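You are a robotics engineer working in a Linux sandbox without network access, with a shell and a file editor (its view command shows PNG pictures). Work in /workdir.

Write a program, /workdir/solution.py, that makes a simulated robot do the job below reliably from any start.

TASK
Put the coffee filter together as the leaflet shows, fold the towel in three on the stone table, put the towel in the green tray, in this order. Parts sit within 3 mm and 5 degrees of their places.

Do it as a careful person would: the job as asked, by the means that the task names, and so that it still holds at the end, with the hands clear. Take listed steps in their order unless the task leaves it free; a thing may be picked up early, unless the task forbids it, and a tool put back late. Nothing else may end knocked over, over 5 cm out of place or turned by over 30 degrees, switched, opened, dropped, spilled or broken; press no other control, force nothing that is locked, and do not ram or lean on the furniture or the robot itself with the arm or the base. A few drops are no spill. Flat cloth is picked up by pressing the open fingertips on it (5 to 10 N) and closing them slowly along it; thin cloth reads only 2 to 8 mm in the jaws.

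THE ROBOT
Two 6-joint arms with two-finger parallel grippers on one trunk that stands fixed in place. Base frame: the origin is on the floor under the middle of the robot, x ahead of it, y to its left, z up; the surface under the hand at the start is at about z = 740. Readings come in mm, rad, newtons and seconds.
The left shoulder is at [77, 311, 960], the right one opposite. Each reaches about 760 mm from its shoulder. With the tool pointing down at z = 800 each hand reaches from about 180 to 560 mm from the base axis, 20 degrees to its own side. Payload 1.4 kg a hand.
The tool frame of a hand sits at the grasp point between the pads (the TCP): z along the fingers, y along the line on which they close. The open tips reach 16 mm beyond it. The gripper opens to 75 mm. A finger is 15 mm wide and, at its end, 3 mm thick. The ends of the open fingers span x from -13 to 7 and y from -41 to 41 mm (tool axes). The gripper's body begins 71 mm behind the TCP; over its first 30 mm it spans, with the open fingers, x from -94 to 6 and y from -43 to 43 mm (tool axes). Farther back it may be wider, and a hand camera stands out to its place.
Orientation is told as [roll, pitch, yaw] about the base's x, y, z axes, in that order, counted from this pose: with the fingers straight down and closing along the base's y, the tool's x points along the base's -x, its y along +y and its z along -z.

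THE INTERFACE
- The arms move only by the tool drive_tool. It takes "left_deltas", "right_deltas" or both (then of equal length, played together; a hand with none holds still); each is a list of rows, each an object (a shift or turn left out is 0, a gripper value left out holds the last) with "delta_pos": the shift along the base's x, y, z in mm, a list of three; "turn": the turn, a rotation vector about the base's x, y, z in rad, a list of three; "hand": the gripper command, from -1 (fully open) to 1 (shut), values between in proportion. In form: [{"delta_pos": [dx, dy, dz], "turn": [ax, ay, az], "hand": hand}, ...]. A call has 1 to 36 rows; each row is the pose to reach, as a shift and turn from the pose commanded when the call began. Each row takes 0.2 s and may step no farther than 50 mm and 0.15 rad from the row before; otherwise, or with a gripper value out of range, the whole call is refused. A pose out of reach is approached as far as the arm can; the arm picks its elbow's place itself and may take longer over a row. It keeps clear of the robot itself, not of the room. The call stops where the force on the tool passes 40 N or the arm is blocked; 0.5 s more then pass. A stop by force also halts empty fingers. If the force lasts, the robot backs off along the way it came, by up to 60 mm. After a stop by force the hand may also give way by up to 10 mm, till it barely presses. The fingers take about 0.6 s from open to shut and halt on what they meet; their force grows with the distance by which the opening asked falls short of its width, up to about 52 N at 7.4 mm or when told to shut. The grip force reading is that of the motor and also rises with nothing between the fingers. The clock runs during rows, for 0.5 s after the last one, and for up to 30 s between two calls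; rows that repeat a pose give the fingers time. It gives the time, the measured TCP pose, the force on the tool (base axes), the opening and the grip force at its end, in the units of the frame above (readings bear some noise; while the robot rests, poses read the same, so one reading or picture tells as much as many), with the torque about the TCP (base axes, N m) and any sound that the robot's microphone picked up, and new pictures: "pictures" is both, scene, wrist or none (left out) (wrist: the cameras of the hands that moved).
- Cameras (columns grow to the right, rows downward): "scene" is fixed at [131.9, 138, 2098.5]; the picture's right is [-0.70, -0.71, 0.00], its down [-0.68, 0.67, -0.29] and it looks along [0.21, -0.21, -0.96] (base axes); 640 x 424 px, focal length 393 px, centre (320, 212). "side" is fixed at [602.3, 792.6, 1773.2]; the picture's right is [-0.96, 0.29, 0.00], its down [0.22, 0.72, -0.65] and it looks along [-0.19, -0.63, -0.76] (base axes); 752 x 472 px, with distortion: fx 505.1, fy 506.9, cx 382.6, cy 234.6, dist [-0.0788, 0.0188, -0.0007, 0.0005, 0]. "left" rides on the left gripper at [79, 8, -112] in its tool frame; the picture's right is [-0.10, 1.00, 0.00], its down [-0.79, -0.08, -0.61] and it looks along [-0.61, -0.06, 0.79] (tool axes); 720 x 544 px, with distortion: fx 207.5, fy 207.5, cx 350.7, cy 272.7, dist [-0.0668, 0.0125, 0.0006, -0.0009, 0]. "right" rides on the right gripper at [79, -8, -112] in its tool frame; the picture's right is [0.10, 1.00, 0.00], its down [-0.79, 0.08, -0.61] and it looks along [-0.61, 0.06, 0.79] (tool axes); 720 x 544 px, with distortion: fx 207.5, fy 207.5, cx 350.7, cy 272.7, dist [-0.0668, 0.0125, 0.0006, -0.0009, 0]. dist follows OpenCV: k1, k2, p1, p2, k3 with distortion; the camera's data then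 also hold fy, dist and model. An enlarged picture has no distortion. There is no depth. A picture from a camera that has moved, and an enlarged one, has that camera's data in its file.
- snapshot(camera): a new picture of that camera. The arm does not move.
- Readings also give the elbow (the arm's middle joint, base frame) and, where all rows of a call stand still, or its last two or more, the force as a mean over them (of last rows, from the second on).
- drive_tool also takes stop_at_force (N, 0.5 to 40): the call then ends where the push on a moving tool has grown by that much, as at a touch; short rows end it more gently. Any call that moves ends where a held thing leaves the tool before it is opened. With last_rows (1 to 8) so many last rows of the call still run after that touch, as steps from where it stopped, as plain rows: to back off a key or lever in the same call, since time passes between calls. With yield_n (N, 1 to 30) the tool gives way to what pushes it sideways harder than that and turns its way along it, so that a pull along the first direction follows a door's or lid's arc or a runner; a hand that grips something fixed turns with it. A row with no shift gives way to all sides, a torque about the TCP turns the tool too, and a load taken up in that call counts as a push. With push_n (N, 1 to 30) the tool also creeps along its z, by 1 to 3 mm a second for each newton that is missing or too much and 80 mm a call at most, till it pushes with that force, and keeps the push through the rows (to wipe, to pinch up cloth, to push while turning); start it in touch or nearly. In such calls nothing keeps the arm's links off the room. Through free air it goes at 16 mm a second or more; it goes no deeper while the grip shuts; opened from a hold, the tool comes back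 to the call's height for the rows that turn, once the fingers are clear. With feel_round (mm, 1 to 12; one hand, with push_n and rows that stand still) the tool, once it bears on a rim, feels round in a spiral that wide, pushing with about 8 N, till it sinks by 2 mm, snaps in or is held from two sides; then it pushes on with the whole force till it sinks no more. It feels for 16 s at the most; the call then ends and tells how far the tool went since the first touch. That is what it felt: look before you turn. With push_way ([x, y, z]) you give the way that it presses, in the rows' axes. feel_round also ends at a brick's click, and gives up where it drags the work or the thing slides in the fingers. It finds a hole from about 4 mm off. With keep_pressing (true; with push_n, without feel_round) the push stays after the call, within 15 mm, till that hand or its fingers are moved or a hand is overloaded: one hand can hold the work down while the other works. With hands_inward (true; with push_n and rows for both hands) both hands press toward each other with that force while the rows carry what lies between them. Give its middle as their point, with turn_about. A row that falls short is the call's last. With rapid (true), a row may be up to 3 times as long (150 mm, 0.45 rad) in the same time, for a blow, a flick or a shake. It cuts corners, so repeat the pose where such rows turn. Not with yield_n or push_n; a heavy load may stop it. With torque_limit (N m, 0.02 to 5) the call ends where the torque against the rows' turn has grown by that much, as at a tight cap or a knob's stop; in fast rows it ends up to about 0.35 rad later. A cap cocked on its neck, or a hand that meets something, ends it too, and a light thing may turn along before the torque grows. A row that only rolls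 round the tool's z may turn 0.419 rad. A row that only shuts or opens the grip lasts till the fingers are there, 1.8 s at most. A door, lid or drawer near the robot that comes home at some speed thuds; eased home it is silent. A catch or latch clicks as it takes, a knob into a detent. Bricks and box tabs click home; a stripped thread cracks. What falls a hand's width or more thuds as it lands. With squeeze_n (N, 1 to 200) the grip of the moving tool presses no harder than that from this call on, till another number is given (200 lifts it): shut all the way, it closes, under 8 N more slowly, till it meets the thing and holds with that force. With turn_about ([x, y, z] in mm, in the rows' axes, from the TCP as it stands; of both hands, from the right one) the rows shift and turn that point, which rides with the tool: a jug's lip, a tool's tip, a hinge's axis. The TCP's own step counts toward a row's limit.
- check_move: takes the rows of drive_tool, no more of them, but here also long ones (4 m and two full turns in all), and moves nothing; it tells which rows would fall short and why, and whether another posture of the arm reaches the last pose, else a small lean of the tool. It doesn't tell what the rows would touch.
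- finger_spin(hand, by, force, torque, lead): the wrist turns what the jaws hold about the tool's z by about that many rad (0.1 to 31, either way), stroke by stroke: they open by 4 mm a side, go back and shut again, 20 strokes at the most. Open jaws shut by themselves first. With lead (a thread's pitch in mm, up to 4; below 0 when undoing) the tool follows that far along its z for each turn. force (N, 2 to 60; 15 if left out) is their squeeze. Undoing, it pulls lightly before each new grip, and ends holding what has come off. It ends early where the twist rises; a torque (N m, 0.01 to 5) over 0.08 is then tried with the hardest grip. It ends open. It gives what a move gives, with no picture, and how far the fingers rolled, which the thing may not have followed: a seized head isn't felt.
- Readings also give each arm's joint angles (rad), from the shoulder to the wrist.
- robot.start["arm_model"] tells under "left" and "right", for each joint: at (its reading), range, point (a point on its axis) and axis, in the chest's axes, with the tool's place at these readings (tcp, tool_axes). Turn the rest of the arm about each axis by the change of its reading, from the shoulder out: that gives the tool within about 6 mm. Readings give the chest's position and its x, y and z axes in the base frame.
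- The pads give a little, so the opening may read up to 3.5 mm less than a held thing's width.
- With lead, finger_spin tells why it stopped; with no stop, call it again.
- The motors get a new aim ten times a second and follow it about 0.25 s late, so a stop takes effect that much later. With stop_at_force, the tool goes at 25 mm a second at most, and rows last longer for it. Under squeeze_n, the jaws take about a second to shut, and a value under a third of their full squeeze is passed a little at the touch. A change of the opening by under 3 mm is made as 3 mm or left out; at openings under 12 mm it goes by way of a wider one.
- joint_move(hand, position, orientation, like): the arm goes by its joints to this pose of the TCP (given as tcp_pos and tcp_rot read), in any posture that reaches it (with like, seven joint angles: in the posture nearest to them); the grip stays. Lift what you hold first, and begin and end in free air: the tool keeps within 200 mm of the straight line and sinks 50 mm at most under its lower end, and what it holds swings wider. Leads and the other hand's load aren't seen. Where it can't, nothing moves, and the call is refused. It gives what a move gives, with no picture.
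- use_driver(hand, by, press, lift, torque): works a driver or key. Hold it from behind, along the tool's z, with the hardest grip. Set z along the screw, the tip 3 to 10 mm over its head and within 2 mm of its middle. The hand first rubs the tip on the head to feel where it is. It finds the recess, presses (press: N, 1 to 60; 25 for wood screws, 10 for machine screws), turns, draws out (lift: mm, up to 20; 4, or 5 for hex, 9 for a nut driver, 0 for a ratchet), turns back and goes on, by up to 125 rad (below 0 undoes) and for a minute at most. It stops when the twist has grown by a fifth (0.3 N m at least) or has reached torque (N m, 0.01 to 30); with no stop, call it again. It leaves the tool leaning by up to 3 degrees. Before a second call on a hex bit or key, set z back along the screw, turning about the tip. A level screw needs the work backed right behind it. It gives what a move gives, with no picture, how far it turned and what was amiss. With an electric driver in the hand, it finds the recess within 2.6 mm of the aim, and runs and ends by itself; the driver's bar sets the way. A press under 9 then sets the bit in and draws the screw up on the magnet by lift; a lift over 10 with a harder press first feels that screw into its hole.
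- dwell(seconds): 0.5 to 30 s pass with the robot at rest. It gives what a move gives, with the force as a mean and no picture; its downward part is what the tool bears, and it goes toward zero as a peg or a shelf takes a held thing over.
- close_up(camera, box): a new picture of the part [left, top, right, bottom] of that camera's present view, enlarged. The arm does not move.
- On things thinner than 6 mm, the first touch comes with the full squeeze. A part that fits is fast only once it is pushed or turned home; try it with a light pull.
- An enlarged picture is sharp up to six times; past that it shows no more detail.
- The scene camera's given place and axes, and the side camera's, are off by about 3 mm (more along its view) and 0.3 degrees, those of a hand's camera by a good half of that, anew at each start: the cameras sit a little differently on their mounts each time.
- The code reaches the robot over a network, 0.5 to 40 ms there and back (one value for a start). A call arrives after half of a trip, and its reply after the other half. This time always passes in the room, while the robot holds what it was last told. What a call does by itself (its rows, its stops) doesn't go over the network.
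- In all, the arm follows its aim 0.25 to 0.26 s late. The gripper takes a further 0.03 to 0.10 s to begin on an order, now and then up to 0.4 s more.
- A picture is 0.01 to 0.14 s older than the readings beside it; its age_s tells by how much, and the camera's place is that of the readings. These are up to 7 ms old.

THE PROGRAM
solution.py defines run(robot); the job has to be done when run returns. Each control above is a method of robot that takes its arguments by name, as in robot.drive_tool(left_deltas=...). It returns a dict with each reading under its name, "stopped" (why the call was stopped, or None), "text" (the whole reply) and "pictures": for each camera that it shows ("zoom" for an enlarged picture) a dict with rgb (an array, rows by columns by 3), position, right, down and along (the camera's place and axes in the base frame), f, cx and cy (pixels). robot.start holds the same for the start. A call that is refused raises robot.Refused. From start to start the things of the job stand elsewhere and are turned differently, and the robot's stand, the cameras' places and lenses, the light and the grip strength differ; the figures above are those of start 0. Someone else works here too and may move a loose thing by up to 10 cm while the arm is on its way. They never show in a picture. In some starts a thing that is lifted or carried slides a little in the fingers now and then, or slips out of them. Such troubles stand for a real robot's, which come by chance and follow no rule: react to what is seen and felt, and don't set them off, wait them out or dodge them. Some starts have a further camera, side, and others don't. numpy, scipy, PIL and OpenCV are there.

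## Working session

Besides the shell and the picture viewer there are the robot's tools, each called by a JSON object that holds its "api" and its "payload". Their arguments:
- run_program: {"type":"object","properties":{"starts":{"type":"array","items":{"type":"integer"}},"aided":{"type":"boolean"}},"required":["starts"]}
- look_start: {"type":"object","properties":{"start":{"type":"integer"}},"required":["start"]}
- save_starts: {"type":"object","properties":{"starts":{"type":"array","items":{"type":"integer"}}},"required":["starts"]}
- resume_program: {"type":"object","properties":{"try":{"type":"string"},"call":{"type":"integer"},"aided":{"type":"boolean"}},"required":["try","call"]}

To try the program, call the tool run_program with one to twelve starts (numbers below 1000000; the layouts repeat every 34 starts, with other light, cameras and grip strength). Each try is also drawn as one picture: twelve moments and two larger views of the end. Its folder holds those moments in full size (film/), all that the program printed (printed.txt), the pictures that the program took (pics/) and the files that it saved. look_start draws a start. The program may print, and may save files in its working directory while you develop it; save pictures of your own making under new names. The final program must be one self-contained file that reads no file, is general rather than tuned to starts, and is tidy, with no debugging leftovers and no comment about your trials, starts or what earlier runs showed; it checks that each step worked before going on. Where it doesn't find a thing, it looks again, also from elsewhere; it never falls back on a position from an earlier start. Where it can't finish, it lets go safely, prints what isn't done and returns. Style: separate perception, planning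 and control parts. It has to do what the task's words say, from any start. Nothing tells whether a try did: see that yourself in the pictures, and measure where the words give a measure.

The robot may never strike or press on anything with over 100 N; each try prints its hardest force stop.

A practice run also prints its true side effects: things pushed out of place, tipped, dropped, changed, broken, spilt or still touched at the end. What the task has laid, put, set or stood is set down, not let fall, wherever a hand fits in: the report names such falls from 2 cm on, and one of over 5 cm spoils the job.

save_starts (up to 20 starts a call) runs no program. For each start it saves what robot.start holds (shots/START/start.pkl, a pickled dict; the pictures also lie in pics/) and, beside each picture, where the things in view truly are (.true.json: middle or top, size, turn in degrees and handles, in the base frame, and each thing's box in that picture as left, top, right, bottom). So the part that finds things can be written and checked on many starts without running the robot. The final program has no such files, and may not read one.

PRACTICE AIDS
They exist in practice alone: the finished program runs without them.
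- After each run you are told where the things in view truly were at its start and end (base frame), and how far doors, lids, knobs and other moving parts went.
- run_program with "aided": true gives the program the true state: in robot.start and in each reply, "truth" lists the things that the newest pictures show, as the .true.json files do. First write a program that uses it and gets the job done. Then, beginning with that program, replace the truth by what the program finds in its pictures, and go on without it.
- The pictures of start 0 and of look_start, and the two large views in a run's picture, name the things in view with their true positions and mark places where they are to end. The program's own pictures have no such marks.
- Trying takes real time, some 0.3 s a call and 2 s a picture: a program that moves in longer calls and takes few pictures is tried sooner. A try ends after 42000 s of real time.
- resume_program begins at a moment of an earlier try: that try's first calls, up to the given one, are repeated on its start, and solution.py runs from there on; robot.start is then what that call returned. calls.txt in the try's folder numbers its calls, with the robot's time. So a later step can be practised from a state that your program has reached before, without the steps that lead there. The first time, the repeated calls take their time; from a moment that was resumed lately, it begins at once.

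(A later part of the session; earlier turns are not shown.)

```bash
cd /workdir/runs/072_start288; grep -E '^(STEP|FIRM|NOTE|FILTERFAIL|Not)' log.txt | cut -c1-170 | head -70; sed -n '/^STEP survey/,$p' log.txt | grep -E '^#' | sed -n 1,95p | cut -c1-110
```

```text
STEP survey []  built 0 ['cup', 'chamber', 'plunger', 'lid']
FIRM cup -1.0 seen 0.80
STEP relocate ['cup'] True built 0 ['cup', 'chamber', 'plunger', 'lid']
FIRM chamber 17.5 seen 0.89
STEP add ['chamber'] False built 1 ['chamber', 'plunger', 'lid']
STEP survey []  built 0 ['cup', 'chamber', 'plunger', 'lid']
FIRM chamber 1.7 seen 0.62
STEP add ['chamber'] False built 1 ['plunger', 'lid', 'chamber']
STEP survey []  built 0 ['cup', 'chamber', 'plunger', 'lid']
FIRM chamber 0.9 seen 0.93
STEP add ['chamber'] False built 1 ['plunger', 'lid']
STEP survey []  built 0 ['cup', 'chamber', 'plunger', 'lid']
FIRM chamber -0.8 seen 0.91
STEP add ['chamber'] False built 1 ['plunger', 'lid']
FILTERFAIL a part of the filter is not to be found
FILTERFAIL a part of the filter is not to be found
FILTERFAIL a part of the filter is not to be found
Not done: put the coffee filter together, fold the towel and put it in the tray. Reason: a part of the filter is not to be found.
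#266 t=342/383 l[6] [589.5, 180.8, 830.8] F[-0.3, -0.1, 1.1] op 75.0 
#269 t=344/385 l[1] [599.0, 187.2, 832.5] F[-6.2, 1.7, 1.1] op 75.0 
#271 t=346/387 l[1] [598.9, 184.7, 831.8] F[-4.3, 1.5, 0.1] op 75.0 
#273 t=349/390 l[5] [585.3, 184.6, 790.8] F[4.0, 0.2, 0.3] op 75.0 {'stop_at_force': 12.0}
#275 t=352/394 l[1] [588.3, 183.2, 791.5] F[-3.3, 0.6, -0.5] op 55.7 {'squeeze_n': 20.0}
#276 t=353/396 l[2] [589.1, 184.2, 792.0] F[-4.1, 1.4, 0.2] op 55.3 {'squeeze_n': 45.0}
#277 t=354/398 l[3] [591.1, 187.6, 809.2] F[-2.4, -0.2, -1.4] op 55.3 
#280 t=358/405 l[9] [447.8, 224.2, 817.3] F[-0.5, -0.2, 1.5] op 55.3 
#283 t=360/409 l[2] [455.2, 227.1, 800.2] F[-0.1, -0.8, 1.9] op 55.3 
#285 t=362/412 l[2] [456.7, 227.4, 787.8] F[-0.4, -0.6, 1.1] op 55.3 {'stop_at_force': 10.0}
#286 t=363/413 l[2] [458.4, 226.7, 788.9] F[0.1, -0.7, 1.8] op 75.0 
#287 t=365/415 l[8] [460.6, 227.3, 863.9] F[0.1, -0.6, -3.0] op 75.0 
#291 t=369/419 l[7] [604.2, 274.5, 845.3] F[0.3, 0.0, -0.4] op 75.0 
#294 t=372/423 l[5] [586.4, 271.0, 796.5] F[6.3, -0.3, -0.1] op 75.0 {'stop_at_force': 12.0}
#296 t=374/425 l[1] [587.2, 274.3, 798.8] F[5.6, -0.7, -0.5] op 75.0 
#298 t=377/429 l[1] [587.9, 274.9, 799.5] F[6.7, -1.1, -1.0] op 55.1 {'squeeze_n': 20.0}
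#299 t=378/431 l[2] [587.8, 275.0, 799.7] F[6.3, -0.4, -0.5] op 54.7 {'squeeze_n': 45.0}
#300 t=379/432 l[2] [592.3, 275.6, 818.4] F[-5.9, 0.5, -0.3] op 55.5 
#303 t=381/437 l[3] [592.7, 275.5, 819.0] F[-7.0, 0.6, 0.3] op 53.8 {'stop_at_force': 10.0} stopped in row 2 (
#304 t=383/439 l[2] [592.6, 275.2, 819.5] F[-0.6, -0.6, -0.3] op 74.7 
#305 t=384/440 l[5] [589.5, 275.5, 866.0] F[0.5, 0.9, -1.2] op 74.7 
#306 t=388/444 l[13] [172.3, 334.0, 1034.5] F[-0.8, -0.4, 1.1] op 74.7 
#309 t=390/447 l[7] [306.8, 134.1, 888.8] F[-1.8, 1.3, -0.5] op 74.7 
#312 t=393/451 l[4] [452.6, 234.0, 886.4] F[-2.2, 1.3, 0.4] op 74.7 
#315 t=396/454 l[4] [576.3, 283.5, 886.1] F[-7.8, 0.7, -0.6] op 74.7 
#318 t=399/457 l[7] [579.0, 274.3, 885.8] F[-7.6, 0.9, -1.3] op 74.7 
#321 t=402/461 l[10] [271.1, 253.0, 892.1] F[1.5, -0.6, 0.0] op 74.7 
#325 t=406/466 l[11] [605.0, 274.3, 838.3] F[0.3, -0.9, 0.2] op 74.7 
#328 t=408/469 l[1] [602.4, 275.1, 836.9] F[7.6, -0.3, 0.1] op 74.7 
#330 t=410/471 l[1] [602.0, 275.9, 840.8] F[7.1, -1.0, 0.0] op 74.7 
#332 t=413/474 l[5] [591.6, 273.6, 799.7] F[7.0, 0.2, -0.5] op 74.7 {'stop_at_force': 12.0}
#334 t=416/478 l[1] [593.6, 273.6, 800.5] F[2.6, 0.4, -0.3] op 54.3 {'squeeze_n': 20.0}
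#335 t=417/479 l[2] [595.1, 272.9, 801.8] F[-4.0, 1.3, -0.1] op 54.1 {'squeeze_n': 45.0}
#336 t=418/481 l[2] [597.8, 274.1, 819.4] F[-7.6, 0.5, -0.2] op 54.1 
#339 t=422/487 l[8] [458.1, 230.8, 887.1] F[-0.1, 0.0, -0.4] op 54.1 
#340 t=422/489 l[1] [463.2, 225.9, 889.4] F[3.7, 0.2, -0.1] op 54.1 
#342 t=424/492 l[1] [459.9, 227.6, 887.1] F[1.8, -1.0, -1.5] op 54.1 
#345 t=426/496 l[3] [460.7, 227.1, 913.5] F[0.3, -0.2, -2.0] op 54.1 
#346 t=428/499 l[6] [550.5, 261.3, 834.6] F[-0.9, 0.9, 0.4] op 54.1 
#349 t=430/503 l[3] [535.6, 258.1, 813.5] F[4.3, 0.4, -2.3] op 54.1 
#351 t=432/506 l[1] [545.0, 259.6, 815.7] F[-1.6, 0.4, 0.9] op 54.1 
#353 t=434/509 l[1] [544.7, 258.5, 812.7] F[-2.4, -0.3, 0.2] op 54.1 
#355 t=436/513 l[2] [543.3, 259.7, 799.5] F[-1.0, -0.7, 5.6] op 54.1 {'stop_at_force': 10.0}
#356 t=438/516 l[2] [543.7, 259.4, 800.2] F[-0.2, 0.5, 0.5] op 75.0 
#357 t=440/518 l[7] [546.5, 259.0, 864.7] F[-0.9, 0.8, -2.4] op 75.0 
#360 t=444/522 l[11] [167.8, 335.7, 1033.8] F[-0.3, -0.1, -2.3] op 75.0 
#363 t=447/526 l[7] [310.0, 129.3, 886.2] F[-2.1, 1.3, -0.6] op 75.0 
#366 t=450/529 l[4] [448.7, 233.8, 888.6] F[-2.2, 1.0, -1.7] op 75.0 
#369 t=452/532 l[5] [270.4, 252.4, 888.3] F[2.0, -0.4, 0.8] op 75.0 
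#372 t=456/536 l[7] [538.1, 264.3, 885.3] F[-6.6, 0.9, -0.5] op 75.0 
#376 t=458/540 l[3] [543.5, 257.4, 845.0] F[-1.1, 0.1, 0.6] op 75.0 
#379 t=460/542 l[1] [545.1, 256.5, 843.2] F[5.6, -0.5, -1.0] op 75.0 
#381 t=462/544 l[1] [547.6, 256.1, 845.5] F[1.3, 0.2, -1.1] op 75.0 
#383 t=463/545 l[1] [545.2, 257.5, 846.2] F[5.8, -0.9, -0.3] op 75.0 
#385 t=467/549 l[5] [543.0, 255.2, 803.0] F[-0.2, 0.0, 1.3] op 75.0 {'stop_at_force': 12.0}
#387 t=469/551 l[1] [545.2, 256.3, 802.7] F[-3.0, -0.1, -0.6] op 75.0 
#389 t=472/555 l[1] [547.3, 255.4, 803.1] F[1.3, -0.2, 1.0] op 54.7 {'squeeze_n': 20.0}
#390 t=473/556 l[2] [547.8, 255.7, 803.2] F[-5.1, 0.7, -0.2] op 54.3 {'squeeze_n': 45.0}
#391 t=474/558 l[3] [544.6, 256.4, 823.6] F[0.3, 0.6, -2.7] op 54.3 
#394 t=477/563 l[7] [526.2, 249.4, 905.5] F[1.0, -0.6, -0.8] op 9.3  stopped in row 4 (left hand): the held th
#395 t=478/564 l[5] [458.6, 223.3, 887.3] F[3.9, 0.1, 0.9] op 0.0 
#397 t=480/566 l[1] [462.3, 226.4, 890.8] F[3.5, -0.8, 0.4] op 0.0 
#399 t=483/569 l[2] [462.2, 226.0, 890.4] F[-1.3, -1.1, 0.0] op 74.9 
#400 t=485/571 l[5] [459.3, 226.7, 934.5] F[-0.2, -0.1, -2.1] op 74.9 
#401 t=487/573 l[9] [174.5, 337.7, 1035.7] F[-1.4, -0.2, -1.6] op 74.9 
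#404 t=490/577 l[7] [307.9, 134.5, 888.8] F[-1.5, 1.0, -0.6] op 74.9 
#407 t=493/580 l[4] [446.7, 233.9, 888.1] F[-2.9, 0.4, -0.8] op 74.9 
#410 t=495/583 l[5] [271.8, 255.0, 887.5] F[2.0, 0.1, -0.6] op 74.9 
#413 t=498/587 l[7] [550.6, 267.7, 885.4] F[-3.2, 0.1, -0.5] op 74.9 
#417 t=501/590 l[3] [555.8, 257.8, 845.6] F[-0.6, 0.5, 1.2] op 74.9 
#420 t=502/593 l[1] [555.3, 258.6, 843.9] F[6.6, -1.2, 0.7] op 74.9 
#422 t=504/595 l[1] [556.0, 260.1, 845.7] F[0.7, -0.2, -1.4] op 74.9 
#424 t=508/598 l[5] [554.3, 258.0, 803.8] F[0.7, 0.1, 1.5] op 74.9 {'stop_at_force': 12.0}
#426 t=510/600 l[1] [557.3, 259.6, 802.4] F[-6.0, -0.3, 1.0] op 74.9 
#428 t=511/602 l[1] [556.1, 259.1, 802.2] F[4.5, -0.4, -0.4] op 74.9 
#430 t=513/604 l[1] [553.5, 258.6, 802.0] F[6.0, -1.1, -1.3] op 74.9 
#431 t=515/607 l[1] [554.6, 259.0, 802.8] F[1.5, -0.7, -0.1] op 54.7 {'squeeze_n': 20.0}
#432 t=516/608 l[2] [554.6, 259.5, 802.8] F[5.5, -0.4, -0.3] op 54.3 {'squeeze_n': 45.0}
#433 t=517/610 l[3] [552.1, 258.8, 821.6] F[0.1, 0.5, -3.4] op 54.3 
#436 t=520/616 l[7] [457.7, 228.5, 887.3] F[0.7, 0.1, 0.3] op 55.1 
#437 t=521/617 l[1] [461.0, 229.1, 885.4] F[2.7, -0.9, -0.8] op 24.7  stopped in row 1 (left hand): the held t
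#439 t=523/619 l[1] [456.8, 226.3, 887.3] F[4.4, -0.6, 0.4] op 0.0 
#441 t=526/622 l[2] [456.6, 226.8, 886.8] F[0.0, 0.5, 0.0] op 74.9 
#442 t=527/623 l[5] [454.7, 225.5, 932.7] F[0.2, 0.9, -2.0] op 74.9 
#443 t=530/626 l[9] [174.0, 340.2, 1032.7] F[-1.0, -0.5, -1.8] op 74.9 
#446 t=533/629 l[7] [309.9, 130.6, 887.7] F[-2.0, 2.1, -0.6] op 74.9 
#449 t=535/633 l[4] [268.8, 255.0, 890.9] F[1.5, -0.6, 0.2] op 74.9 
#452 t=538/636 l[5] [459.4, 244.1, 885.4] F[-2.3, 0.5, 0.5] op 74.9 
#455 t=541/642 l[7] [460.9, 232.8, 886.4] F[0.1, -0.3, 0.8] op 74.9 
#458 t=545/648 l[14] [462.9, 254.2, 887.2] F[-3.3, 0.4, -0.3] op 74.9 
#461 t=547/650 l[1] [465.8, 261.3, 885.9] F[-4.8, -0.5, -1.3] op 74.9 
#464 t=550/654 l[7] [478.6, 261.9, 886.7] F[-4.7, -1.0, -0.8] op 74.9 
#467 t=554/659 l[12] [305.5, 211.8, 888.4] F[1.5, -1.1, 0.0] op 74.9 
#470 t=558/663 l[12] [632.8, -9.3, 878.3] F[-6.6, 3.0, -0.8] op 74.9 
#473 t=562/668 l[10] [632.4, -30.0, 872.5] F[-5.8, 5.2, 1.2] op 74.9 
```

```bash
cd /workdir/runs/072_start288; ls p_*.jpg | tr '\n' ' '; python3 - <<'E'
import cv2,numpy as np
ns=[63,69,264,279,282,302,317,344,393]
ims=[cv2.resize(cv2.imread('p_%03d.jpg'%n),(480,363)) for n in ns]
cv2.imwrite('/workdir/dev/m.png',np.vstack([np.hstack(ims[i:i+3]) for i in (0,3,6)]))
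E
```

```text
p_054.jpg p_057.jpg p_060.jpg p_063.jpg p_066.jpg p_069.jpg p_084.jpg p_087.jpg p_090.jpg p_093.jpg p_096.jpg p_099.jpg p_102.jpg p_1025.jpg p_1028.jpg p_1031.jpg p_1034.jpg p_1037.jpg p_1040.jpg p_1043.jpg p_1046.jpg p_1049.jpg p_105.jpg p_1052.jpg p_1055.jpg p_1058.jpg p_1061.jpg p_108.jpg p_1142.jpg p_1145.jpg p_1148.jpg p_1152.jpg p_1155.jpg p_1158.jpg p_1161.jpg p_1188.jpg p_1191.jpg p_1194.jpg p_1197.jpg p_1200.jpg p_1212.jpg p_1215.jpg p_1218.jpg p_1221.jpg p_1224.jpg p_1227.jpg p_1230.jpg p_1233.jpg p_1236.jpg p_1239.jpg p_1302.jpg p_1305.jpg p_1308.jpg p_1311.jpg p_1314.jpg p_1317.jpg p_1320.jpg p_1323.jpg p_1326.jpg p_1329.jpg p_1332.jpg p_1395.jpg p_1398.jpg p_1401.jpg p_1404.jpg p_1407.jpg p_1410.jpg p_1413.jpg p_1416.jpg p_1419.jpg p_1422.jpg p_1425.jpg p_1428.jpg p_1515.jpg p_1518.jpg p_1522.jpg p_1525.jpg p_1528.jpg p_156.jpg p_159.jpg p_162.jpg p_165.jpg p_168.jpg p_171.jpg p_174.jpg p_177.jpg p_180.jpg p_183.jpg p_240.jpg p_243.jpg p_246.jpg p_249.jpg p_252.jpg p_255.jpg p_258.jpg p_261.jpg p_264.jpg p_268.jpg p_279.jpg p_282.jpg p_289.jpg p_293.jpg p_302.jpg p_311.jpg p_314.jpg p_317.jpg p_320.jpg p_323.jpg p_327.jpg p_338.jpg p_344.jpg p_348.jpg p_359.jpg p_365.jpg p_368.jpg p_371.jpg p_374.jpg p_378.jpg p_393.jpg p_406.jpg p_409.jpg p_412.jpg p_415.jpg p_419.jpg p_435.jpg p_448.jpg p_451.jpg p_454.jpg p_457.jpg p_460.jpg p_472.jpg p_475.jpg p_478.jpg p_481.jpg p_484.jpg p_487.jpg p_490.jpg p_493.jpg p_496.jpg p_499.jpg p_502.jpg p_565.jpg p_568.jpg p_571.jpg p_574.jpg p_577.jpg p_580.jpg p_583.jpg p_586.jpg p_589.jpg p_592.jpg p_655.jpg p_658.jpg p_661.jpg p_664.jpg p_667.jpg p_670.jpg p_673.jpg p_676.jpg p_679.jpg p_682.jpg p_685.jpg p_688.jpg p_691.jpg p_773.jpg p_776.jpg p_779.jpg p_806.jpg p_809.jpg p_812.jpg p_815.jpg p_818.jpg p_830.jpg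 p_833.jpg p_836.jpg p_839.jpg p_842.jpg p_845.jpg p_848.jpg p_851.jpg p_854.jpg p_857.jpg p_860.jpg p_923.jpg p_926.jpg p_929.jpg p_932.jpg p_935.jpg p_938.jpg p_941.jpg p_944.jpg p_947.jpg p_950.jpg p_953.jpg p_956.jpg p_959.jpg p_962.jpg 
```

View /workdir/dev/m.png

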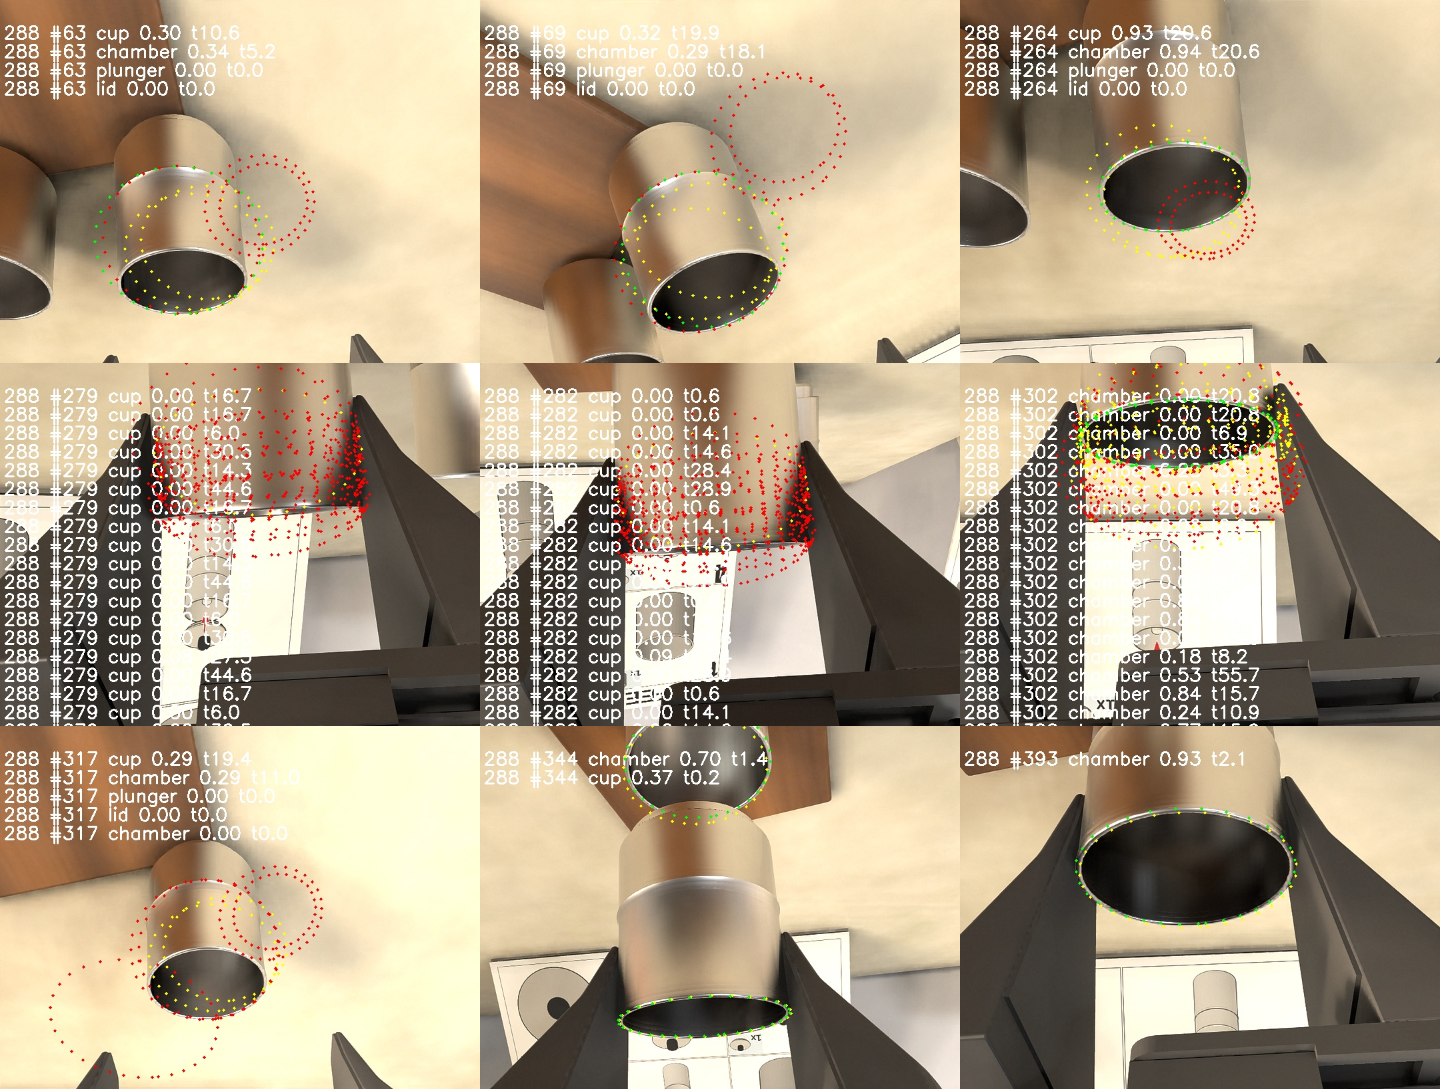

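```bash
cd /workdir/runs/072_start288; grep -E '^TRACK #(45[0-9]|46[0-9]|77[0-9]|8[01][0-9])' log.txt | cut -c1-150; grep -E '^TRACK' log.txt | awk '$3=="chamber" && $5>0.3' | tail -30 | cut -c1-150; python3 - <<'E'
import cv2,numpy as np
ns=[454,457,460,773,776,779]
ims=[cv2.resize(cv2.imread('p_%03d.jpg'%n),(480,363)) for n in ns]
cv2.imwrite('/workdir/dev/m.png',np.vstack([np.hstack(ims[i:i+3]) for i in (0,3)]))
E
```

```text
TRACK #451 plunger seen 0.87 moved [ 1.9  2.2 -4.6] tilt 15.1/16 err [ 9.4  2.3 -4.3]
TRACK #451 lid seen 0.79 moved [ 29.7   1.4 -60.3] tilt 15.1/19 err [  5.  141.8 -61.5]
TRACK #454 cup seen 0.33 moved [ -5.3 -11.5  -0.3] tilt 22.8/0 err [ 14.2 -11.3  -0. ]
TRACK #806 plunger seen 0.84 moved [-19.9  10.8  45.3] tilt 18.4/16 err [  19.4 -137.2   45.1]
TRACK #806 lid seen 0.84 moved [-1.4  1.6  1. ] tilt 18.6/19 err [ 4.7  4.3 -0.3]
TRACK #809 plunger seen 0.87 moved [ 1.5  1.7 -4.3] tilt 15.3/16 err [ 9.1  1.8 -4.1]
TRACK #809 lid seen 0.80 moved [ 29.    0.6 -59.7] tilt 15.2/19 err [  4.3 141.1 -60.8]
TRACK #812 cup seen 0.40 moved [-12.   -9.3  11.5] tilt 7.3/0 err [8.2 2.2 9.7]
TRACK #812 chamber seen 0.41 moved [-9.6 -5.   1.6] tilt 6.5/56 err [ -2.7   6.9 -48.2]
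TRACK #815 lid seen 0.27 moved [ -7.7 -21.3  18.8] tilt 14.3/19 err [155.8 100.3  17.7]
TRACK #818 cup seen 0.41 moved [ -5.8 -16.4  -8.6] tilt 4.2/0 err [ 11.8  -4.1 -10.5]
TRACK #818 chamber seen 0.42 moved [-7.9 -4.3  2.7] tilt 15.3/56 err [ -4.3  -2.1 -46.1]
TRACK #63 chamber seen 0.34 moved [-21.1  -0.6  22.8] tilt 5.2/20 err [-11.5  -0.4  23. ]
TRACK #264 chamber seen 0.94 moved [ 0.   4.3 -2.8] tilt 20.6/20 err [ 9.9 -8.8 -0.6]
TRACK #293 chamber seen 0.86 moved [ 1.4  1.2 -0.5] tilt 20.4/20 err [11.4 -7.6 -1.1]
TRACK #302 chamber seen 0.84 moved [ 3.7 -2.6 -7.3] tilt 15.7/14 err [10.7 -6.1 -1.6]
TRACK #302 chamber seen 0.84 moved [ 5.5 -2.8 -7.7] tilt 15.7/14 err [10.7 -6.2 -1.6]
TRACK #302 chamber seen 0.53 moved [ 0.2 -2.  -8. ] tilt 55.7/14 err [-8.6 -2.8  9.2]
TRACK #302 chamber seen 0.84 moved [ 6.2 -2.5 -0.7] tilt 15.7/14 err [10.7 -6.2 -1.6]
TRACK #302 chamber seen 0.77 moved [ 6.1 -2.4 -0.7] tilt 15.9/14 err [10.5 -6.1 -1.6]
TRACK #302 chamber seen 0.89 moved [ 4.5 -2.3 -2.9] tilt 55.9/14 err [-9.7 -2.5  9.8]
TRACK #314 chamber seen 0.98 moved [  2.1   4.8 -10.2] tilt 0.5/13 err [-122.   -50.9   -8.2]
TRACK #320 chamber seen 0.88 moved [15.5 -5.8 -3.5] tilt 13.3/13 err [12.7 -6.8 -0.6]
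TRACK #327 chamber seen 0.92 moved [-0.9  1.5  0. ] tilt 13.8/13 err [11.6 -5.5 -0.4]
TRACK #338 chamber seen 0.62 moved [-0.7 -0.8 -1. ] tilt 15.0/14 err [11.4 -6.6 -1.9]
TRACK #344 chamber seen 0.70 moved [-0.2 -0.4 -0.1] tilt 1.4/2 err [ 6.1 -1.3 -4.8]
TRACK #348 chamber seen 0.74 moved [ 0.5  0.4 -0.1] tilt 14.7/13 err [ 9.3 -5.3 -1.9]
TRACK #359 chamber seen 0.93 moved [ 0.   0.4 -2.4] tilt 0.7/0 err [ 7.4 -4.7 -2.4]
TRACK #368 chamber seen 0.99 moved [ 3.6  4.  -9.7] tilt 0.5/0 err [-78.5 -35.7 -11.7]
TRACK #374 chamber seen 0.97 moved [3.  2.  0.9] tilt 0.6/0 err [10.7 -4.6 -1.1]
TRACK #378 chamber seen 0.99 moved [-0.9 -1.6  0. ] tilt 0.7/0 err [ 9.7 -6.  -1. ]
TRACK #393 chamber seen 0.93 moved [-1.6 -0.3 -0.1] tilt 2.1/1 err [ 9.5 -6.  -0.4]
TRACK #409 chamber seen 0.97 moved [ 3.6  4.3 -9.7] tilt 0.5/0 err [-89.3 -38.5 -11.7]
TRACK #415 chamber seen 0.94 moved [3.9 2.6 1. ] tilt 0.5/0 err [10.5 -5.  -1. ]
TRACK #419 chamber seen 0.98 moved [-1.  -1.9  0.1] tilt 0.7/0 err [ 9.3 -6.8 -0.9]
TRACK #435 chamber seen 0.91 moved [-0.5 -1.9 -0.8] tilt 1.3/1 err [10.6 -6.5 -1.6]
TRACK #812 chamber seen 0.41 moved [-9.6 -5.   1.6] tilt 6.5/56 err [ -2.7   6.9 -48.2]
TRACK #818 chamber seen 0.42 moved [-7.9 -4.3  2.7] tilt 15.3/56 err [ -4.3  -2.1 -46.1]
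TRACK #923 chamber seen 0.41 moved [-4.6 -1.1 -4.1] tilt 2.0/56 err [ -3.5   3.1 -54. ]
TRACK #926 chamber seen 0.37 moved [-6.7 -5.4  8.3] tilt 19.4/56 err [ -1.6  10.  -39.8]
TRACK #929 chamber seen 0.44 moved [-4.5  1.  -0.4] tilt 9.6/56 err [ -6.4   1.1 -49.9]
TRACK #1200 chamber seen 0.42 moved [-8.1 -4.   3.3] tilt 15.8/58 err [ -3.4  -2.1 -45.4]
```

View /workdir/dev/m.png

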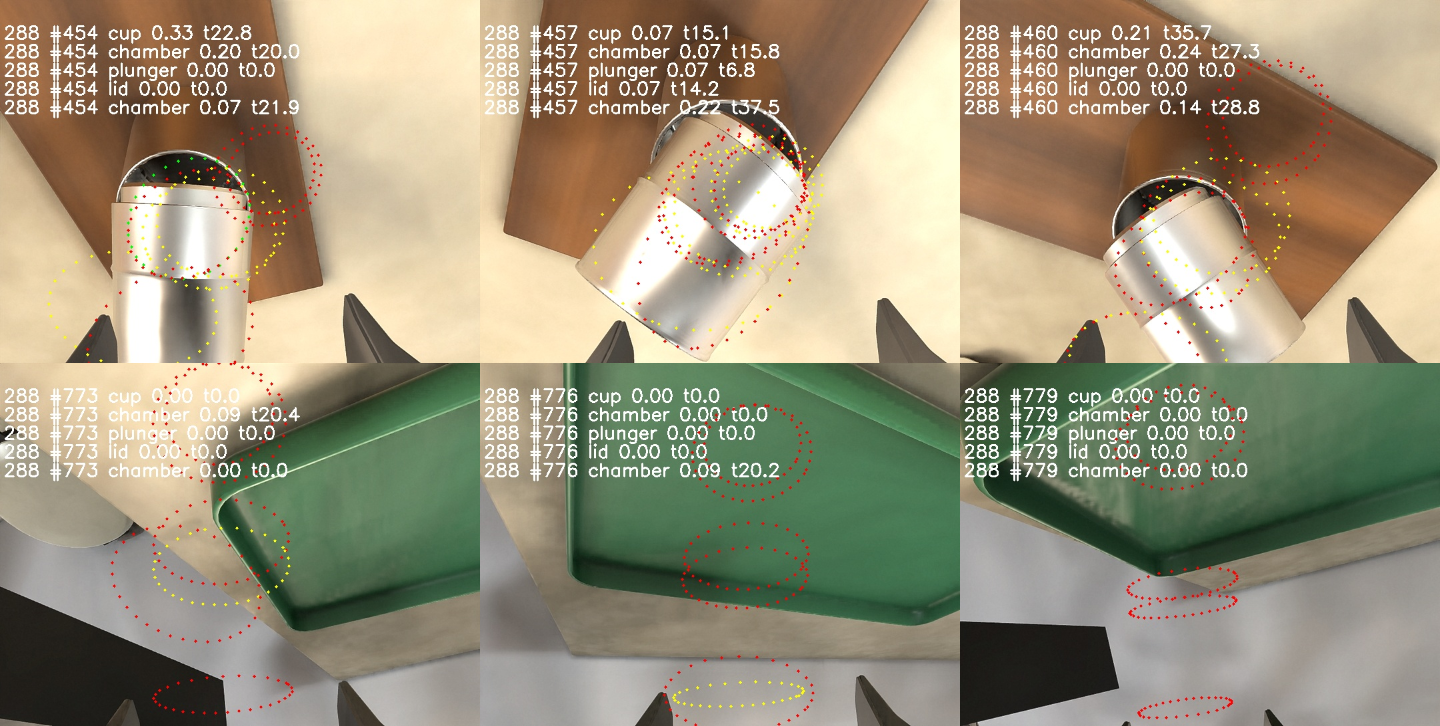

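```bash
cd /workdir/src; cat fa_plan_filter.py; sed -n 1,200p ../dev/harness.py | cut -c1-260
```

```text
# ======================================================================== planning: the filter

PAD = np.array([-2.0, 0.0, 9.0])
CLEARANCE = 35.0
PLATFORM_X, PLATFORM_Z = 175.0, 858.0


def jaw_width(kind):
    return min(kind.grip_width + 22, FULL_OPENING)


def slips(held):
    """Where a part, given in the tool's frame, may be after it has slid or swung between the pads."""
    slides = np.arange(0, held.kind.height - held.kind.grip_level + 4, 7)
    for slide, swing in itertools.product(slides, (0, -0.25, 0.25, -0.5, 0.5)):
        turn = rotation([0, swing, 0])
        yield held.moved(turn, PAD - turn @ (PAD + slide * held.axis))


def is_firm(held):
    """Whether a part, given in the tool's frame, still lies deep enough between the pads."""
    kind = held.kind
    return (PAD - held.point(kind.grip_level)) @ held.axis < min(kind.height - kind.grip_level + 0.5, 9)


def post_gap(points, posts):
    """The distance of points from the posts and from the robot's platform."""
    x, y, z = np.moveaxis(points, -1, 0)
    gaps = [outside(np.hypot(x - px, y - py) - radius, z - top) for px, py, radius, top in posts]
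    return np.min(gaps + [outside(x - PLATFORM_X, z - PLATFORM_Z)], axis=0)


def hand_gap(position, axes, opening, posts):
    """The least gap round a hand with its jaws at this opening."""
    half = opening / 2
    balls = np.array([(-3, half + 1, 9, 8), (-5, half + 2, -10, 11), (-10, half + 2, -38, 17), (-22, half + 2, -22, 12),
                      (-45, half + 2, -48, 16), (-20, 25, -88, 24), (-72, 25, -88, 24), (-42, 0, -125, 62),
                      (*CAMERA, 28)])
    balls = np.r_[balls, balls * [1, -1, 1, 1]]
    middles = position[..., None, :] + np.swapaxes(axes @ balls[:, :3].T, -1, -2)
    return np.min(post_gap(middles, posts) - balls[:, 3], axis=-1)


def in_sight(position, axes, point, posts):
    """Whether the camera of a hand in this pose has a free view of a point."""
    eye = position + axes @ CAMERA
    ray = point + (eye - point)[..., None, :] * np.linspace(0.1, 0.9, 17)[:, None]
    return post_gap(ray, [post for post in posts if norm(point[:2] - post[:2]) > 20]).min(axis=-1) > 3


class FilterPlanner:
    """Chooses the cup's site, and how the hand is turned to take and to set each part."""

    TILTS = np.arange(-0.6, 1.21, 0.1)[:, None]
    TURNS = np.linspace(-1.8, 1.8, 19)

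    def __init__(self, room, arms):
        self.room, self.arms = room, arms
        self.arm = min(arms.values(), key=lambda arm: norm(arm.kinematics.base - room.board.middle))

    @property
    def board(self):
        return self.room.board

    def freedom(self, kind, grips, axes, others):
        """For each attitude, the room round a hand with its pads at these points; -inf where it has none."""
        worth, posts = [], [other.post() for other in others]
        for grip in grips:
            position = grip - axes @ PAD
            space = np.nan_to_num(self.room.ball_space(self.arm, arm_balls(self.arm, position, axes)))
            room = np.minimum(hand_gap(position, axes, jaw_width(kind), posts), space - 3)
            worth.append(np.where(self.arm.reaches(position, axes) & (room > 0), np.minimum(room, 12), -np.inf))
        return np.min(worth, axis=0)

    def holds(self, part, others, lift, most_tilt=np.inf):
        """Hand attitudes on a part, by tilt and turn, and the worth of each from its seat up to lift."""
        yaws = self.arm.kinematics.bearing(part.centre) + self.TURNS
        axes = turn_onto(UP, part.axis) @ attitude(0.0, -np.minimum(self.TILTS, most_tilt), yaws)
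        grips = [part.point(part.kind.grip_level + level) for level in (0.0, lift)]
        watched = in_sight(grips[1] - axes @ PAD, axes, part.centre, [other.post() for other in others])
        return axes, (self.freedom(part.kind, grips, axes, others) + 6 * watched
                      - 20 * abs(self.TILTS - 0.3) - 2 * abs(self.TURNS))

    def grasps(self, part, goal, others):
        """Pairs of attitudes in which the hand takes a part and sets it in its goal, the best first.

        A part that only an outstretched hand can take is set down leaning a little, to keep the wrist off the table.
        """
        under = [other for other in others if norm((other.centre - goal.centre)[:2]) < 20]
        entry = max([other.point(other.kind.height)[2] - goal.point(0)[2] for other in under] + [0.0])
        take, take_worth = self.holds(part, others, CLEARANCE)
        give, give_worth = self.holds(goal, [other for other in others if other not in under], entry + CLEARANCE, 0.9)
        worth = take_worth + give_worth.max(axis=1, keepdims=True)
        if under:
            worth[(self.TILTS[:, 0] < 0.15) | (self.TILTS[:, 0] > (0.75 if part.kind is CHAMBER else 0.55))] = -np.inf
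        order = zip(*np.unravel_index(np.argsort(-worth, axis=None), worth.shape))
        return [(take[i, j], give[i, give_worth[i].argmax()]) for i, j in order if np.isfinite(worth[i, j])]

    def rightings(self, part, others):
        """Moves that stand a fallen part up, the best first, then those that lay it across the arm's reach for that.

        A move gives the attitudes in which the hand takes the part and sets it down, and where the pads then are.
        """
        kind, kinematics, moves = part.kind, self.arm.kinematics, []
        grip, tilts, turns = part.point(kind.grip_level), np.arange(-1.0, 1.01, 0.1)[:, None], np.linspace(-1.4, 1.4, 5)
        take_turns = wrap(angle_of(part.axis) + [0, np.pi] - kinematics.bearing(grip))
        takes = attitude(0.0, -tilts, kinematics.bearing(grip) + take_turns)
        take_worth = self.freedom(kind, [grip + rise * UP for rise in (0, 40, 80)], takes, others) - 6 * abs(tilts)
        tipping = np.arctan2(kind.radius, kind.grip_level)
        levels = kind.radius * np.sin(part.tilt), max(kind.grip_level, 20), kind.grip_level + 60
        for spot in [spot for spot in self.spots(part, others) if self.board.distance(spot.centre) < -32][::8]:
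            gives = attitude(0.0, -tilts, kinematics.bearing(spot.centre) + turns)
            laid, stood = (self.freedom(kind, map(spot.point, levels[first:]), gives, others) - 6 * abs(tilts)
                           - abs(norm(spot.centre[:2] - kinematics.base) - 350) / 15 for first in (0, 1))
            for i, j in np.argwhere(np.isfinite(take_worth) & (abs(take_turns) < 2.0)):
                lean = np.arccos(np.clip(gives[..., 2, :] @ (part.axis @ takes[i, j]), -1, 1))
                across = (abs(lean - part.tilt) < 0.05) & (abs(turns) > 1.3)
                worth = np.select([lean < 0.72 * tipping, across], [stood - 22 * lean / tipping, laid - 100], -np.inf)
                worth += take_worth[i, j] - 4 * abs(turns - take_turns[j])
                best = np.unravel_index(worth.argmax(), worth.shape)
                height = max(kind.grip_level * np.cos(lean[best]), 0) + kind.radius * np.sin(lean[best])
                moves.append((worth[best], takes[i, j], gives[best], spot.point(height)))
        return [move[1:] for move in sorted(moves, key=by_worth, reverse=True) if np.isfinite(move[0])]

    def pushes(self, part, others):
        """Strokes with which both fingertips push a hemmed-in part into the open, the best first.

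        A stroke gives the hand's attitude and the first and the last place of the pads.
        """
        (*middle, radius, _), kinematics, strokes = part.post(), self.arm.kinematics, []
        rolls = np.array([0.0, -0.35, 0.35])[:, None, None]
        axes = attitude(rolls, -self.TILTS, kinematics.bearing(middle) + self.TURNS).reshape(-1, 3, 3)
        for way, length in itertools.product(heading(np.arange(16) * np.pi / 8), (45, 75)):
            first, last, goal = middle + np.outer([-radius - 16, length - radius, length], way)
            first, last = (at(xy, max(map(self.ground, (first, middle, last))) + 15) for xy in (first, last))
            room = np.minimum(self.freedom(PLUNGER, first + np.outer([0, 40, 80], UP), axes, others + [part]),
                              self.freedom(PLUNGER, [(first + last) / 2, last, last + 60 * UP], axes, others))
            worth = np.where(abs(axes[:, :2, 1] @ way) < 0.25, 2 * room - 30 * axes[:, 2, 2], -np.inf)
            gain = (min(post_gap(at(goal, BOARD_Z), [other.post() for other in others]), 85)
                    - max(abs(norm(goal - kinematics.base) - 370) - 60, 0))
            blocked = self.board.distance(middle) > 0 and self.board.distance(goal) < radius
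            if np.isfinite(worth.max()) and not blocked and self.room.table.distance(goal) < -radius:
                strokes.append((worth.max() + gain, axes[worth.argmax()], first, last))
        return [stroke[1:] for stroke in sorted(strokes, key=by_worth, reverse=True)]

    def ground(self, xy):
        return BOARD_Z if self.board.distance(xy) < 0 else TABLE_Z

    def standing(self, kind, xy):
        return Part(kind, at(xy, self.ground(xy) + kind.level))

    def likeness(self, part, foot):
        """How well a fit shows, and how well its height suits a part with its foot so high over the ground."""
        ground = part.point(0) - foot * UP
        on_board = (part.tilt < 0.07 or foot) and self.board.distance(ground) < 3
        error = part.lowest - foot - (BOARD_Z if on_board else TABLE_Z)
        return part.seen - (error / 12) ** 2 - (part.tilt > 0.5)

    def stands_firm(self, cup):
        """Whether the cup stands level and clear of the board's edge, even if it is nudged outward."""
        outward = heading(self.arm.kinematics.bearing(cup.centre))
        edges = self.board.distance(cup.point(0)[:2] + np.outer([0, 10], outward))
        return cup.tilt < 0.06 and (edges.max() < -14 or edges.min() > 30)

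    def can_build(self, cup, others):
        """Whether the hand can set the other parts on the cup where it stands, and see its rim meanwhile."""
        tilts, bearing = abs(self.TILTS[:, 0] - 0.35) < 0.2, self.arm.kinematics.bearing(cup.centre)
        near_rim = cup.centre - at(CUP.radius * heading(bearing), 0)
        return (self.stands_firm(cup) and in_sight(cup.centre + 70 * UP, attitude(0.0, -0.4, bearing), near_rim, [])
                and all(np.isfinite(self.holds(seated(kind, cup), others, CLEARANCE + 25)[1][tilts]).any()
                        for kind in (CHAMBER, LID)))

    def drawback(self, cup):
        """How far a site is from the arm's steadiest reach, and how much it is in the towel's way.

        A robot at a slant to the table has to push the board aside, which needs the stack at its near end.
        """
        xy, table = cup.point(0)[:2], self.room.table
        along, across = table.local(xy) - table.local(self.board.middle)
        if abs(table.angle) > 0.6:
            return max(along + 105, 0) + 2 * max(across + 10, 0)
        return max(abs(norm(xy - self.arm.kinematics.base) - 360) - 50, 0) + max(-across, 0)

    def spots(self, part, others):
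        """A part as it would stand on the free spots of the board, the nearest or, for the cup, the best first."""
        def cost(spot):
            site = 8 * self.drawback(spot) - 2 * min(-self.board.distance(spot.centre), 35) if part.kind is CUP else 0
            return site + norm((spot.point(0) - part.point(0))[:2])

        spots = [self.standing(part.kind, xy) for xy in self.board.point(*np.mgrid[-125:126:8, -40:41:8].reshape(2, -1))
                 if all(norm(xy - other.post()[:2]) > other.post()[2] + part.post()[2] + 15 for other in others)]
        return sorted(spots, key=cost)

    def look_routes(self, point, z, others):
        """Routes to poses from which the hand's camera looks down on a point at a slant, from several sides."""
        bearing, posts = self.arm.kinematics.bearing(point), [other.post() for other in others]
        for turn in (0, 0.8, -0.8, 1.5, -1.5):
            for back in (10, 60, -30, 110):
                way = [stance(point[:2] - back * heading(bearing + turn), z, bearing + turn)]
                route = Route(self.room, self.arms, {self.arm.side: way}, 45.0, 0.25)
                if route.lack <= 0 and in_sight(*(poses[-1] for poses in route.poses[self.arm.side]), point, posts):
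                    yield route
                    break


def seated(kind, cup):
    """A part of this kind in its place on the cup."""
    return Part(kind, cup.point(kind.seat + kind.level), cup.axis)


# ---- development harness
import os, sys, time, pickle
np.set_printoptions(precision=1,suppress=True,linewidth=170)
def start_no(): return int(os.getcwd().split('_start')[1].split('_')[0])
def _register():
    import types
    m=types.ModuleType(__name__); m.__dict__.update(globals()); sys.modules[__name__]=m
class Spy:
    def __init__(s,robot):
        _register(); Spy.me=s
        s.r=robot; s.start=robot.start; s.Refused=robot.Refused; s.n=0; s.t0=time.time(); s.t=0
        s.truth={t['name']:t for t in robot.start.get('truth',[])}
        sys.stdout=open('log.txt','w',buffering=1)
    def __getattr__(s,name):
        if name.startswith('__'): raise AttributeError(name)
        def call(**kw):
            r=getattr(s.r,name)(**kw); s.n+=1; s.last=r; s.t=r.get('time_s',s.t)
            for t in r.get('truth',[]): s.truth[t['name']]=t
            notes=[l for l in r.get('text','').split('\n') if not l.startswith(('time_s','left_','right_','chest','left joints allow','right joints allow','taken','every row')) and 'of its own' not in l and l.strip()]
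            if name=='drive_tool':
                print('#%d t=%.0f/%.0f'%(s.n,s.t,time.time()-s.t0),*['%s[%d] %s F%s op %s'%(h[0],len(kw[h+'_deltas']),r[h+'_tcp_pos'],r[h+'_contact_force'],r[h+'_opening']) for h in SIDES if h+'_deltas' in kw],{k:v for k,v in kw.items() if 'deltas' not in k} o
            elif notes and name!='dwell': print('#%d'%s.n,name,*[n[:220] for n in notes])
            return r
        return call
def checkpoint(obj,rig,name):
    spy=rig.robot; rig.stand({'left':[None]}); rig.robot=None
    pickle.dump((obj,spy.n,spy.truth),open('ck_%s.pkl'%name,'wb')); rig.robot=spy; print('CHECKPOINT',name,spy.n)
def restore(robot,run,name):
    _register()
    obj,n,truth=pickle.load(open('/workdir/runs/%s_start%d/ck_%s.pkl'%(run,start_no(),name),'rb'))
    spy=Spy(robot); spy.n=n; spy.truth=truth; obj.rig.robot=spy; return obj
def side_view(spy,P,rad):
    if not hasattr(Spy,'sv'): Spy.sv=View(spy.start['pictures']['side'] if 'side' in spy.start.get('pictures',{}) else spy.snapshot(camera='side')['pictures']['side'])
    v=Spy.sv; u=v.project(np.array(P,float)); h=v.size*np.clip(2*rad*v.focal[0]/norm(v.position-P)/v.size[1],1/6,.95)/2; u=np.clip(u,h,v.size-h)
    spy.close_up(camera='side',box=[int(a) for a in np.r_[u-h,u+h]])
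```

```bash
cd /workdir/runs/072_start288; grep -E '^LYING' log.txt | awk '$3=="chamber" && $6>0.25' | cut -c1-150; ls ly_*.pkl | tr '\n' ' '; ls *.pkl | grep -v ly_; cat ../../dev/S.py; cat ../../dev/cl0.py | cut -c1-260; ls ../../dev/e*.py | tr '\n' ' '
```

```text
LYING #788 chamber 3 seen 0.27 at [455.7 202.1 776. ] axis [-0.5 -0.8 -0. ] err [ -5.1  -5.1 -54. ] 54
ly_078.pkl ly_1001.pkl ly_1010.pkl ly_1019.pkl ly_1076.pkl ly_1085.pkl ly_1094.pkl ly_1109.pkl ly_1118.pkl ly_1127.pkl ly_1136.pkl ly_117.pkl ly_1248.pkl ly_1257.pkl ly_1272.pkl ly_1287.pkl ly_1296.pkl ly_132.pkl ly_1347.pkl ly_1362.pkl ly_1371.pkl ly_1380.pkl ly_1389.pkl ly_141.pkl ly_1443.pkl ly_1452.pkl ly_1467.pkl ly_1476.pkl ly_1485.pkl ly_1494.pkl ly_150.pkl ly_1509.pkl ly_1555.pkl ly_198.pkl ly_207.pkl ly_216.pkl ly_225.pkl ly_234.pkl ly_511.pkl ly_526.pkl ly_541.pkl ly_550.pkl ly_559.pkl ly_607.pkl ly_622.pkl ly_631.pkl ly_640.pkl ly_649.pkl ly_706.pkl ly_715.pkl ly_730.pkl ly_739.pkl ly_748.pkl ly_757.pkl ly_766.pkl ly_788.pkl ly_869.pkl ly_878.pkl ly_893.pkl ly_908.pkl ly_917.pkl ly_983.pkl ly_992.pkl cal.pkl
ck_cal.pkl
# loads the current src modules into one namespace:  from S import *
import glob as _g, json, os, pickle, sys, time, glob
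for _f in sorted(_g.glob('/workdir/src/*.py')): exec(compile(open(_f).read(),_f,'exec'),globals())
np.set_printoptions(precision=2,suppress=True,linewidth=170)
def truth(s):
    th={}
    for f in glob.glob(f'/workdir/shots/{s%34}/pics/*.true.json'):
        for t in json.load(open(f))['things']: th[t['name']]=t
    return th
def start(s): return pickle.load(open(f'/workdir/shots/{s}/start.pkl','rb'))
def loadv(f):
    f=f[:-4] if f.endswith('.png') else f
    j=f+'.json' if os.path.exists(f+'.json') else os.path.join(os.path.dirname(f),'000_'+f.split('_')[-1]+'.json')
    c=json.load(open(j)); c['rgb']=cv2.imread(f+'.png')[:,:,::-1].copy(); return View(c)
def save_montage(ims,cols,W=None,f='/workdir/dev/m.png'):
    if W: ims=[cv2.resize(i,(W,int(i.shape[0]*W/i.shape[1])),interpolation=cv2.INTER_AREA) for i in ims]
    ims=[np.dstack([i]*3) if i.ndim==2 else i for i in ims]
    H=max(i.shape[0] for i in ims); W=max(i.shape[1] for i in ims)
    ims=[np.pad(i,((0,H-i.shape[0]),(0,W-i.shape[1]),(0,0))) for i in ims]; ims+=[ims[0]*0]*(-len(ims)%cols)
    cv2.imwrite(f,np.vstack([np.hstack(ims[i:i+cols]) for i in range(0,len(ims),cols)])[:,:,::-1])
sys.modules['<run_path>']=sys.modules[__name__]
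def scatter(x,y,c,title='',W=480):
    im=np.full((W,W,3),255,np.uint8); x,y=np.asarray(x,float),np.asarray(y,float)
    if not len(x): return im
    lo=np.array([x.min(),y.min()]); hi=np.array([x.max(),y.max()])+1e-6; P=lambda a,b:(int(35+(a-lo[0])/(hi[0]-lo[0])*(W-45)),int(W-25-(b-lo[1])/(hi[1]-lo[1])*(W-50)))
    for k in (0,1):
        st=10**np.floor(np.log10(hi[k]-lo[k])); st=st/5 if (hi[k]-lo[k])/st<2 else st/2 if (hi[k]-lo[k])/st<5 else st
        for t in np.arange(np.ceil(lo[k]/st)*st,hi[k],st):
            a,b=(P(t,lo[1]),P(t,hi[1])) if k==0 else (P(lo[0],t),P(hi[0],t)); cv2.line(im,a,b,(220,220,220)); cv2.putText(im,'%g'%round(t,4),(a[0]-12,W-8) if k==0 else (0,a[1]+4),0,.4,(0,0,0))
    for a,b,k in zip(x,y,np.broadcast_to(c,x.shape)): cv2.circle(im,P(a,b),2,[(0,0,255),(255,0,0),(0,160,0),(0,0,0)][int(k)],-1)
    cv2.putText(im,title,(40,15),0,.5,(0,0,0)); return im
def loadp(f):
    class U(pickle.Unpickler):
        def find_class(s,m,n):
            return globals()[n] if n in globals() and not m.startswith('numpy') else super().find_class(m,n)
    return U(open(f,'rb')).load()
def cloth_of(f):
    v,t,slabs,to,origin,count,col,lane,tag,hid=loadp(f); hid=np.unpackbits(hid)[:count*count].reshape(count,count)>0
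    sl={n:Rect(p[:2],p[2],*SLABS[n][0]) for n,p in slabs.items()}; tb=table_frame(sl['tray'],sl['board'])
    c=Cloth(v,origin+count*.75,count*.75,col,lambda xy:(tb.distance(xy)>40)|(sl['board'].distance(xy)<4),lambda xy:cv2.dilate(cv2.resize(hid.astype(np.uint8),xy.shape[:2]),disc(int(os.environ.get('DIL',0))))>0)
    c.lane,c.C,c.tag,c.view=lane,np.array(t['own_corners'])+to,tag,v; return c
def toff(B):
    T=B.rig.robot.truth; return at((B.slabs['tray'][:2]-T['green tray']['centre'][:2]+B.slabs['board'][:2]-T['coffee filter board']['centre'][:2])/2,0)
def look(B,rad=260,park=True,tag=''):
    if park: B.park()
    spy=B.rig.robot; z=B.rig.close_up('scene',around(spy.truth['towel']['centre'],rad)); t=spy.truth['towel']; C=np.array(t['own_corners'])
    print('LOOK #%d'%spy.n,tag,C.astype(int).tolist(),[int(norm(C[i]-C[i-1])) for i in range(4)],t['lies_open'],t['top_z'],{k:v for k,v in t.items() if k not in('name','centre','corners','own_corners','lies_open','top_z','box')} or '')
    g=Grid((430,B.mid),300,1.25); im=sample(z.rgb,g.pixels(z,741))[::-1,::-1].copy(); cv2.putText(im,'%d #%d %s'%(start_no(),spy.n,tag),(5,20),0,.7,(255,255,0),2); cv2.imwrite('top_%03d.png'%spy.n,im[...,::-1])
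    pickle.dump((z,t,B.slabs,toff(B)),open('look_%03d.pkl'%spy.n,'wb'))
    return C+toff(B),np.array(t['centre'])+toff(B)
_calibrate=calibrate
def calibrate(k,scenes,shots,places):
    r=_calibrate(k,scenes,shots,places); print('CAL',{c:(len(v),round(float(np.median(v)),2)) for c,v in r[3].items()},*[np.degrees(e.values[:6]) for e in r[0].values()])
    pickle.dump((scenes[0],shots,Spy.me.truth),open('cal.pkl','wb')); return r
../../dev/e1.py ../../dev/e10.py ../../dev/e11.py ../../dev/e12.py ../../dev/e13.py ../../dev/e14.py ../../dev/e15.py ../../dev/e16.py ../../dev/e17.py ../../dev/e18.py ../../dev/e19.py ../../dev/e2.py ../../dev/e20.py ../../dev/e21.py ../../dev/e22.py ../../dev/e23.py ../../dev/e3.py ../../dev/e30.py ../../dev/e31.py ../../dev/e32.py ../../dev/e33.py ../../dev/e34.py ../../dev/e35.py ../../dev/e4.py ../../dev/e40.py ../../dev/e41.py ../../dev/e42.py ../../dev/e43.py ../../dev/e44.py ../../dev/e5.py ../../dev/e6.py ../../dev/e7.py ../../dev/e8.py ../../dev/e9.py ../../dev/ed.py ../../dev/ends.py 
```

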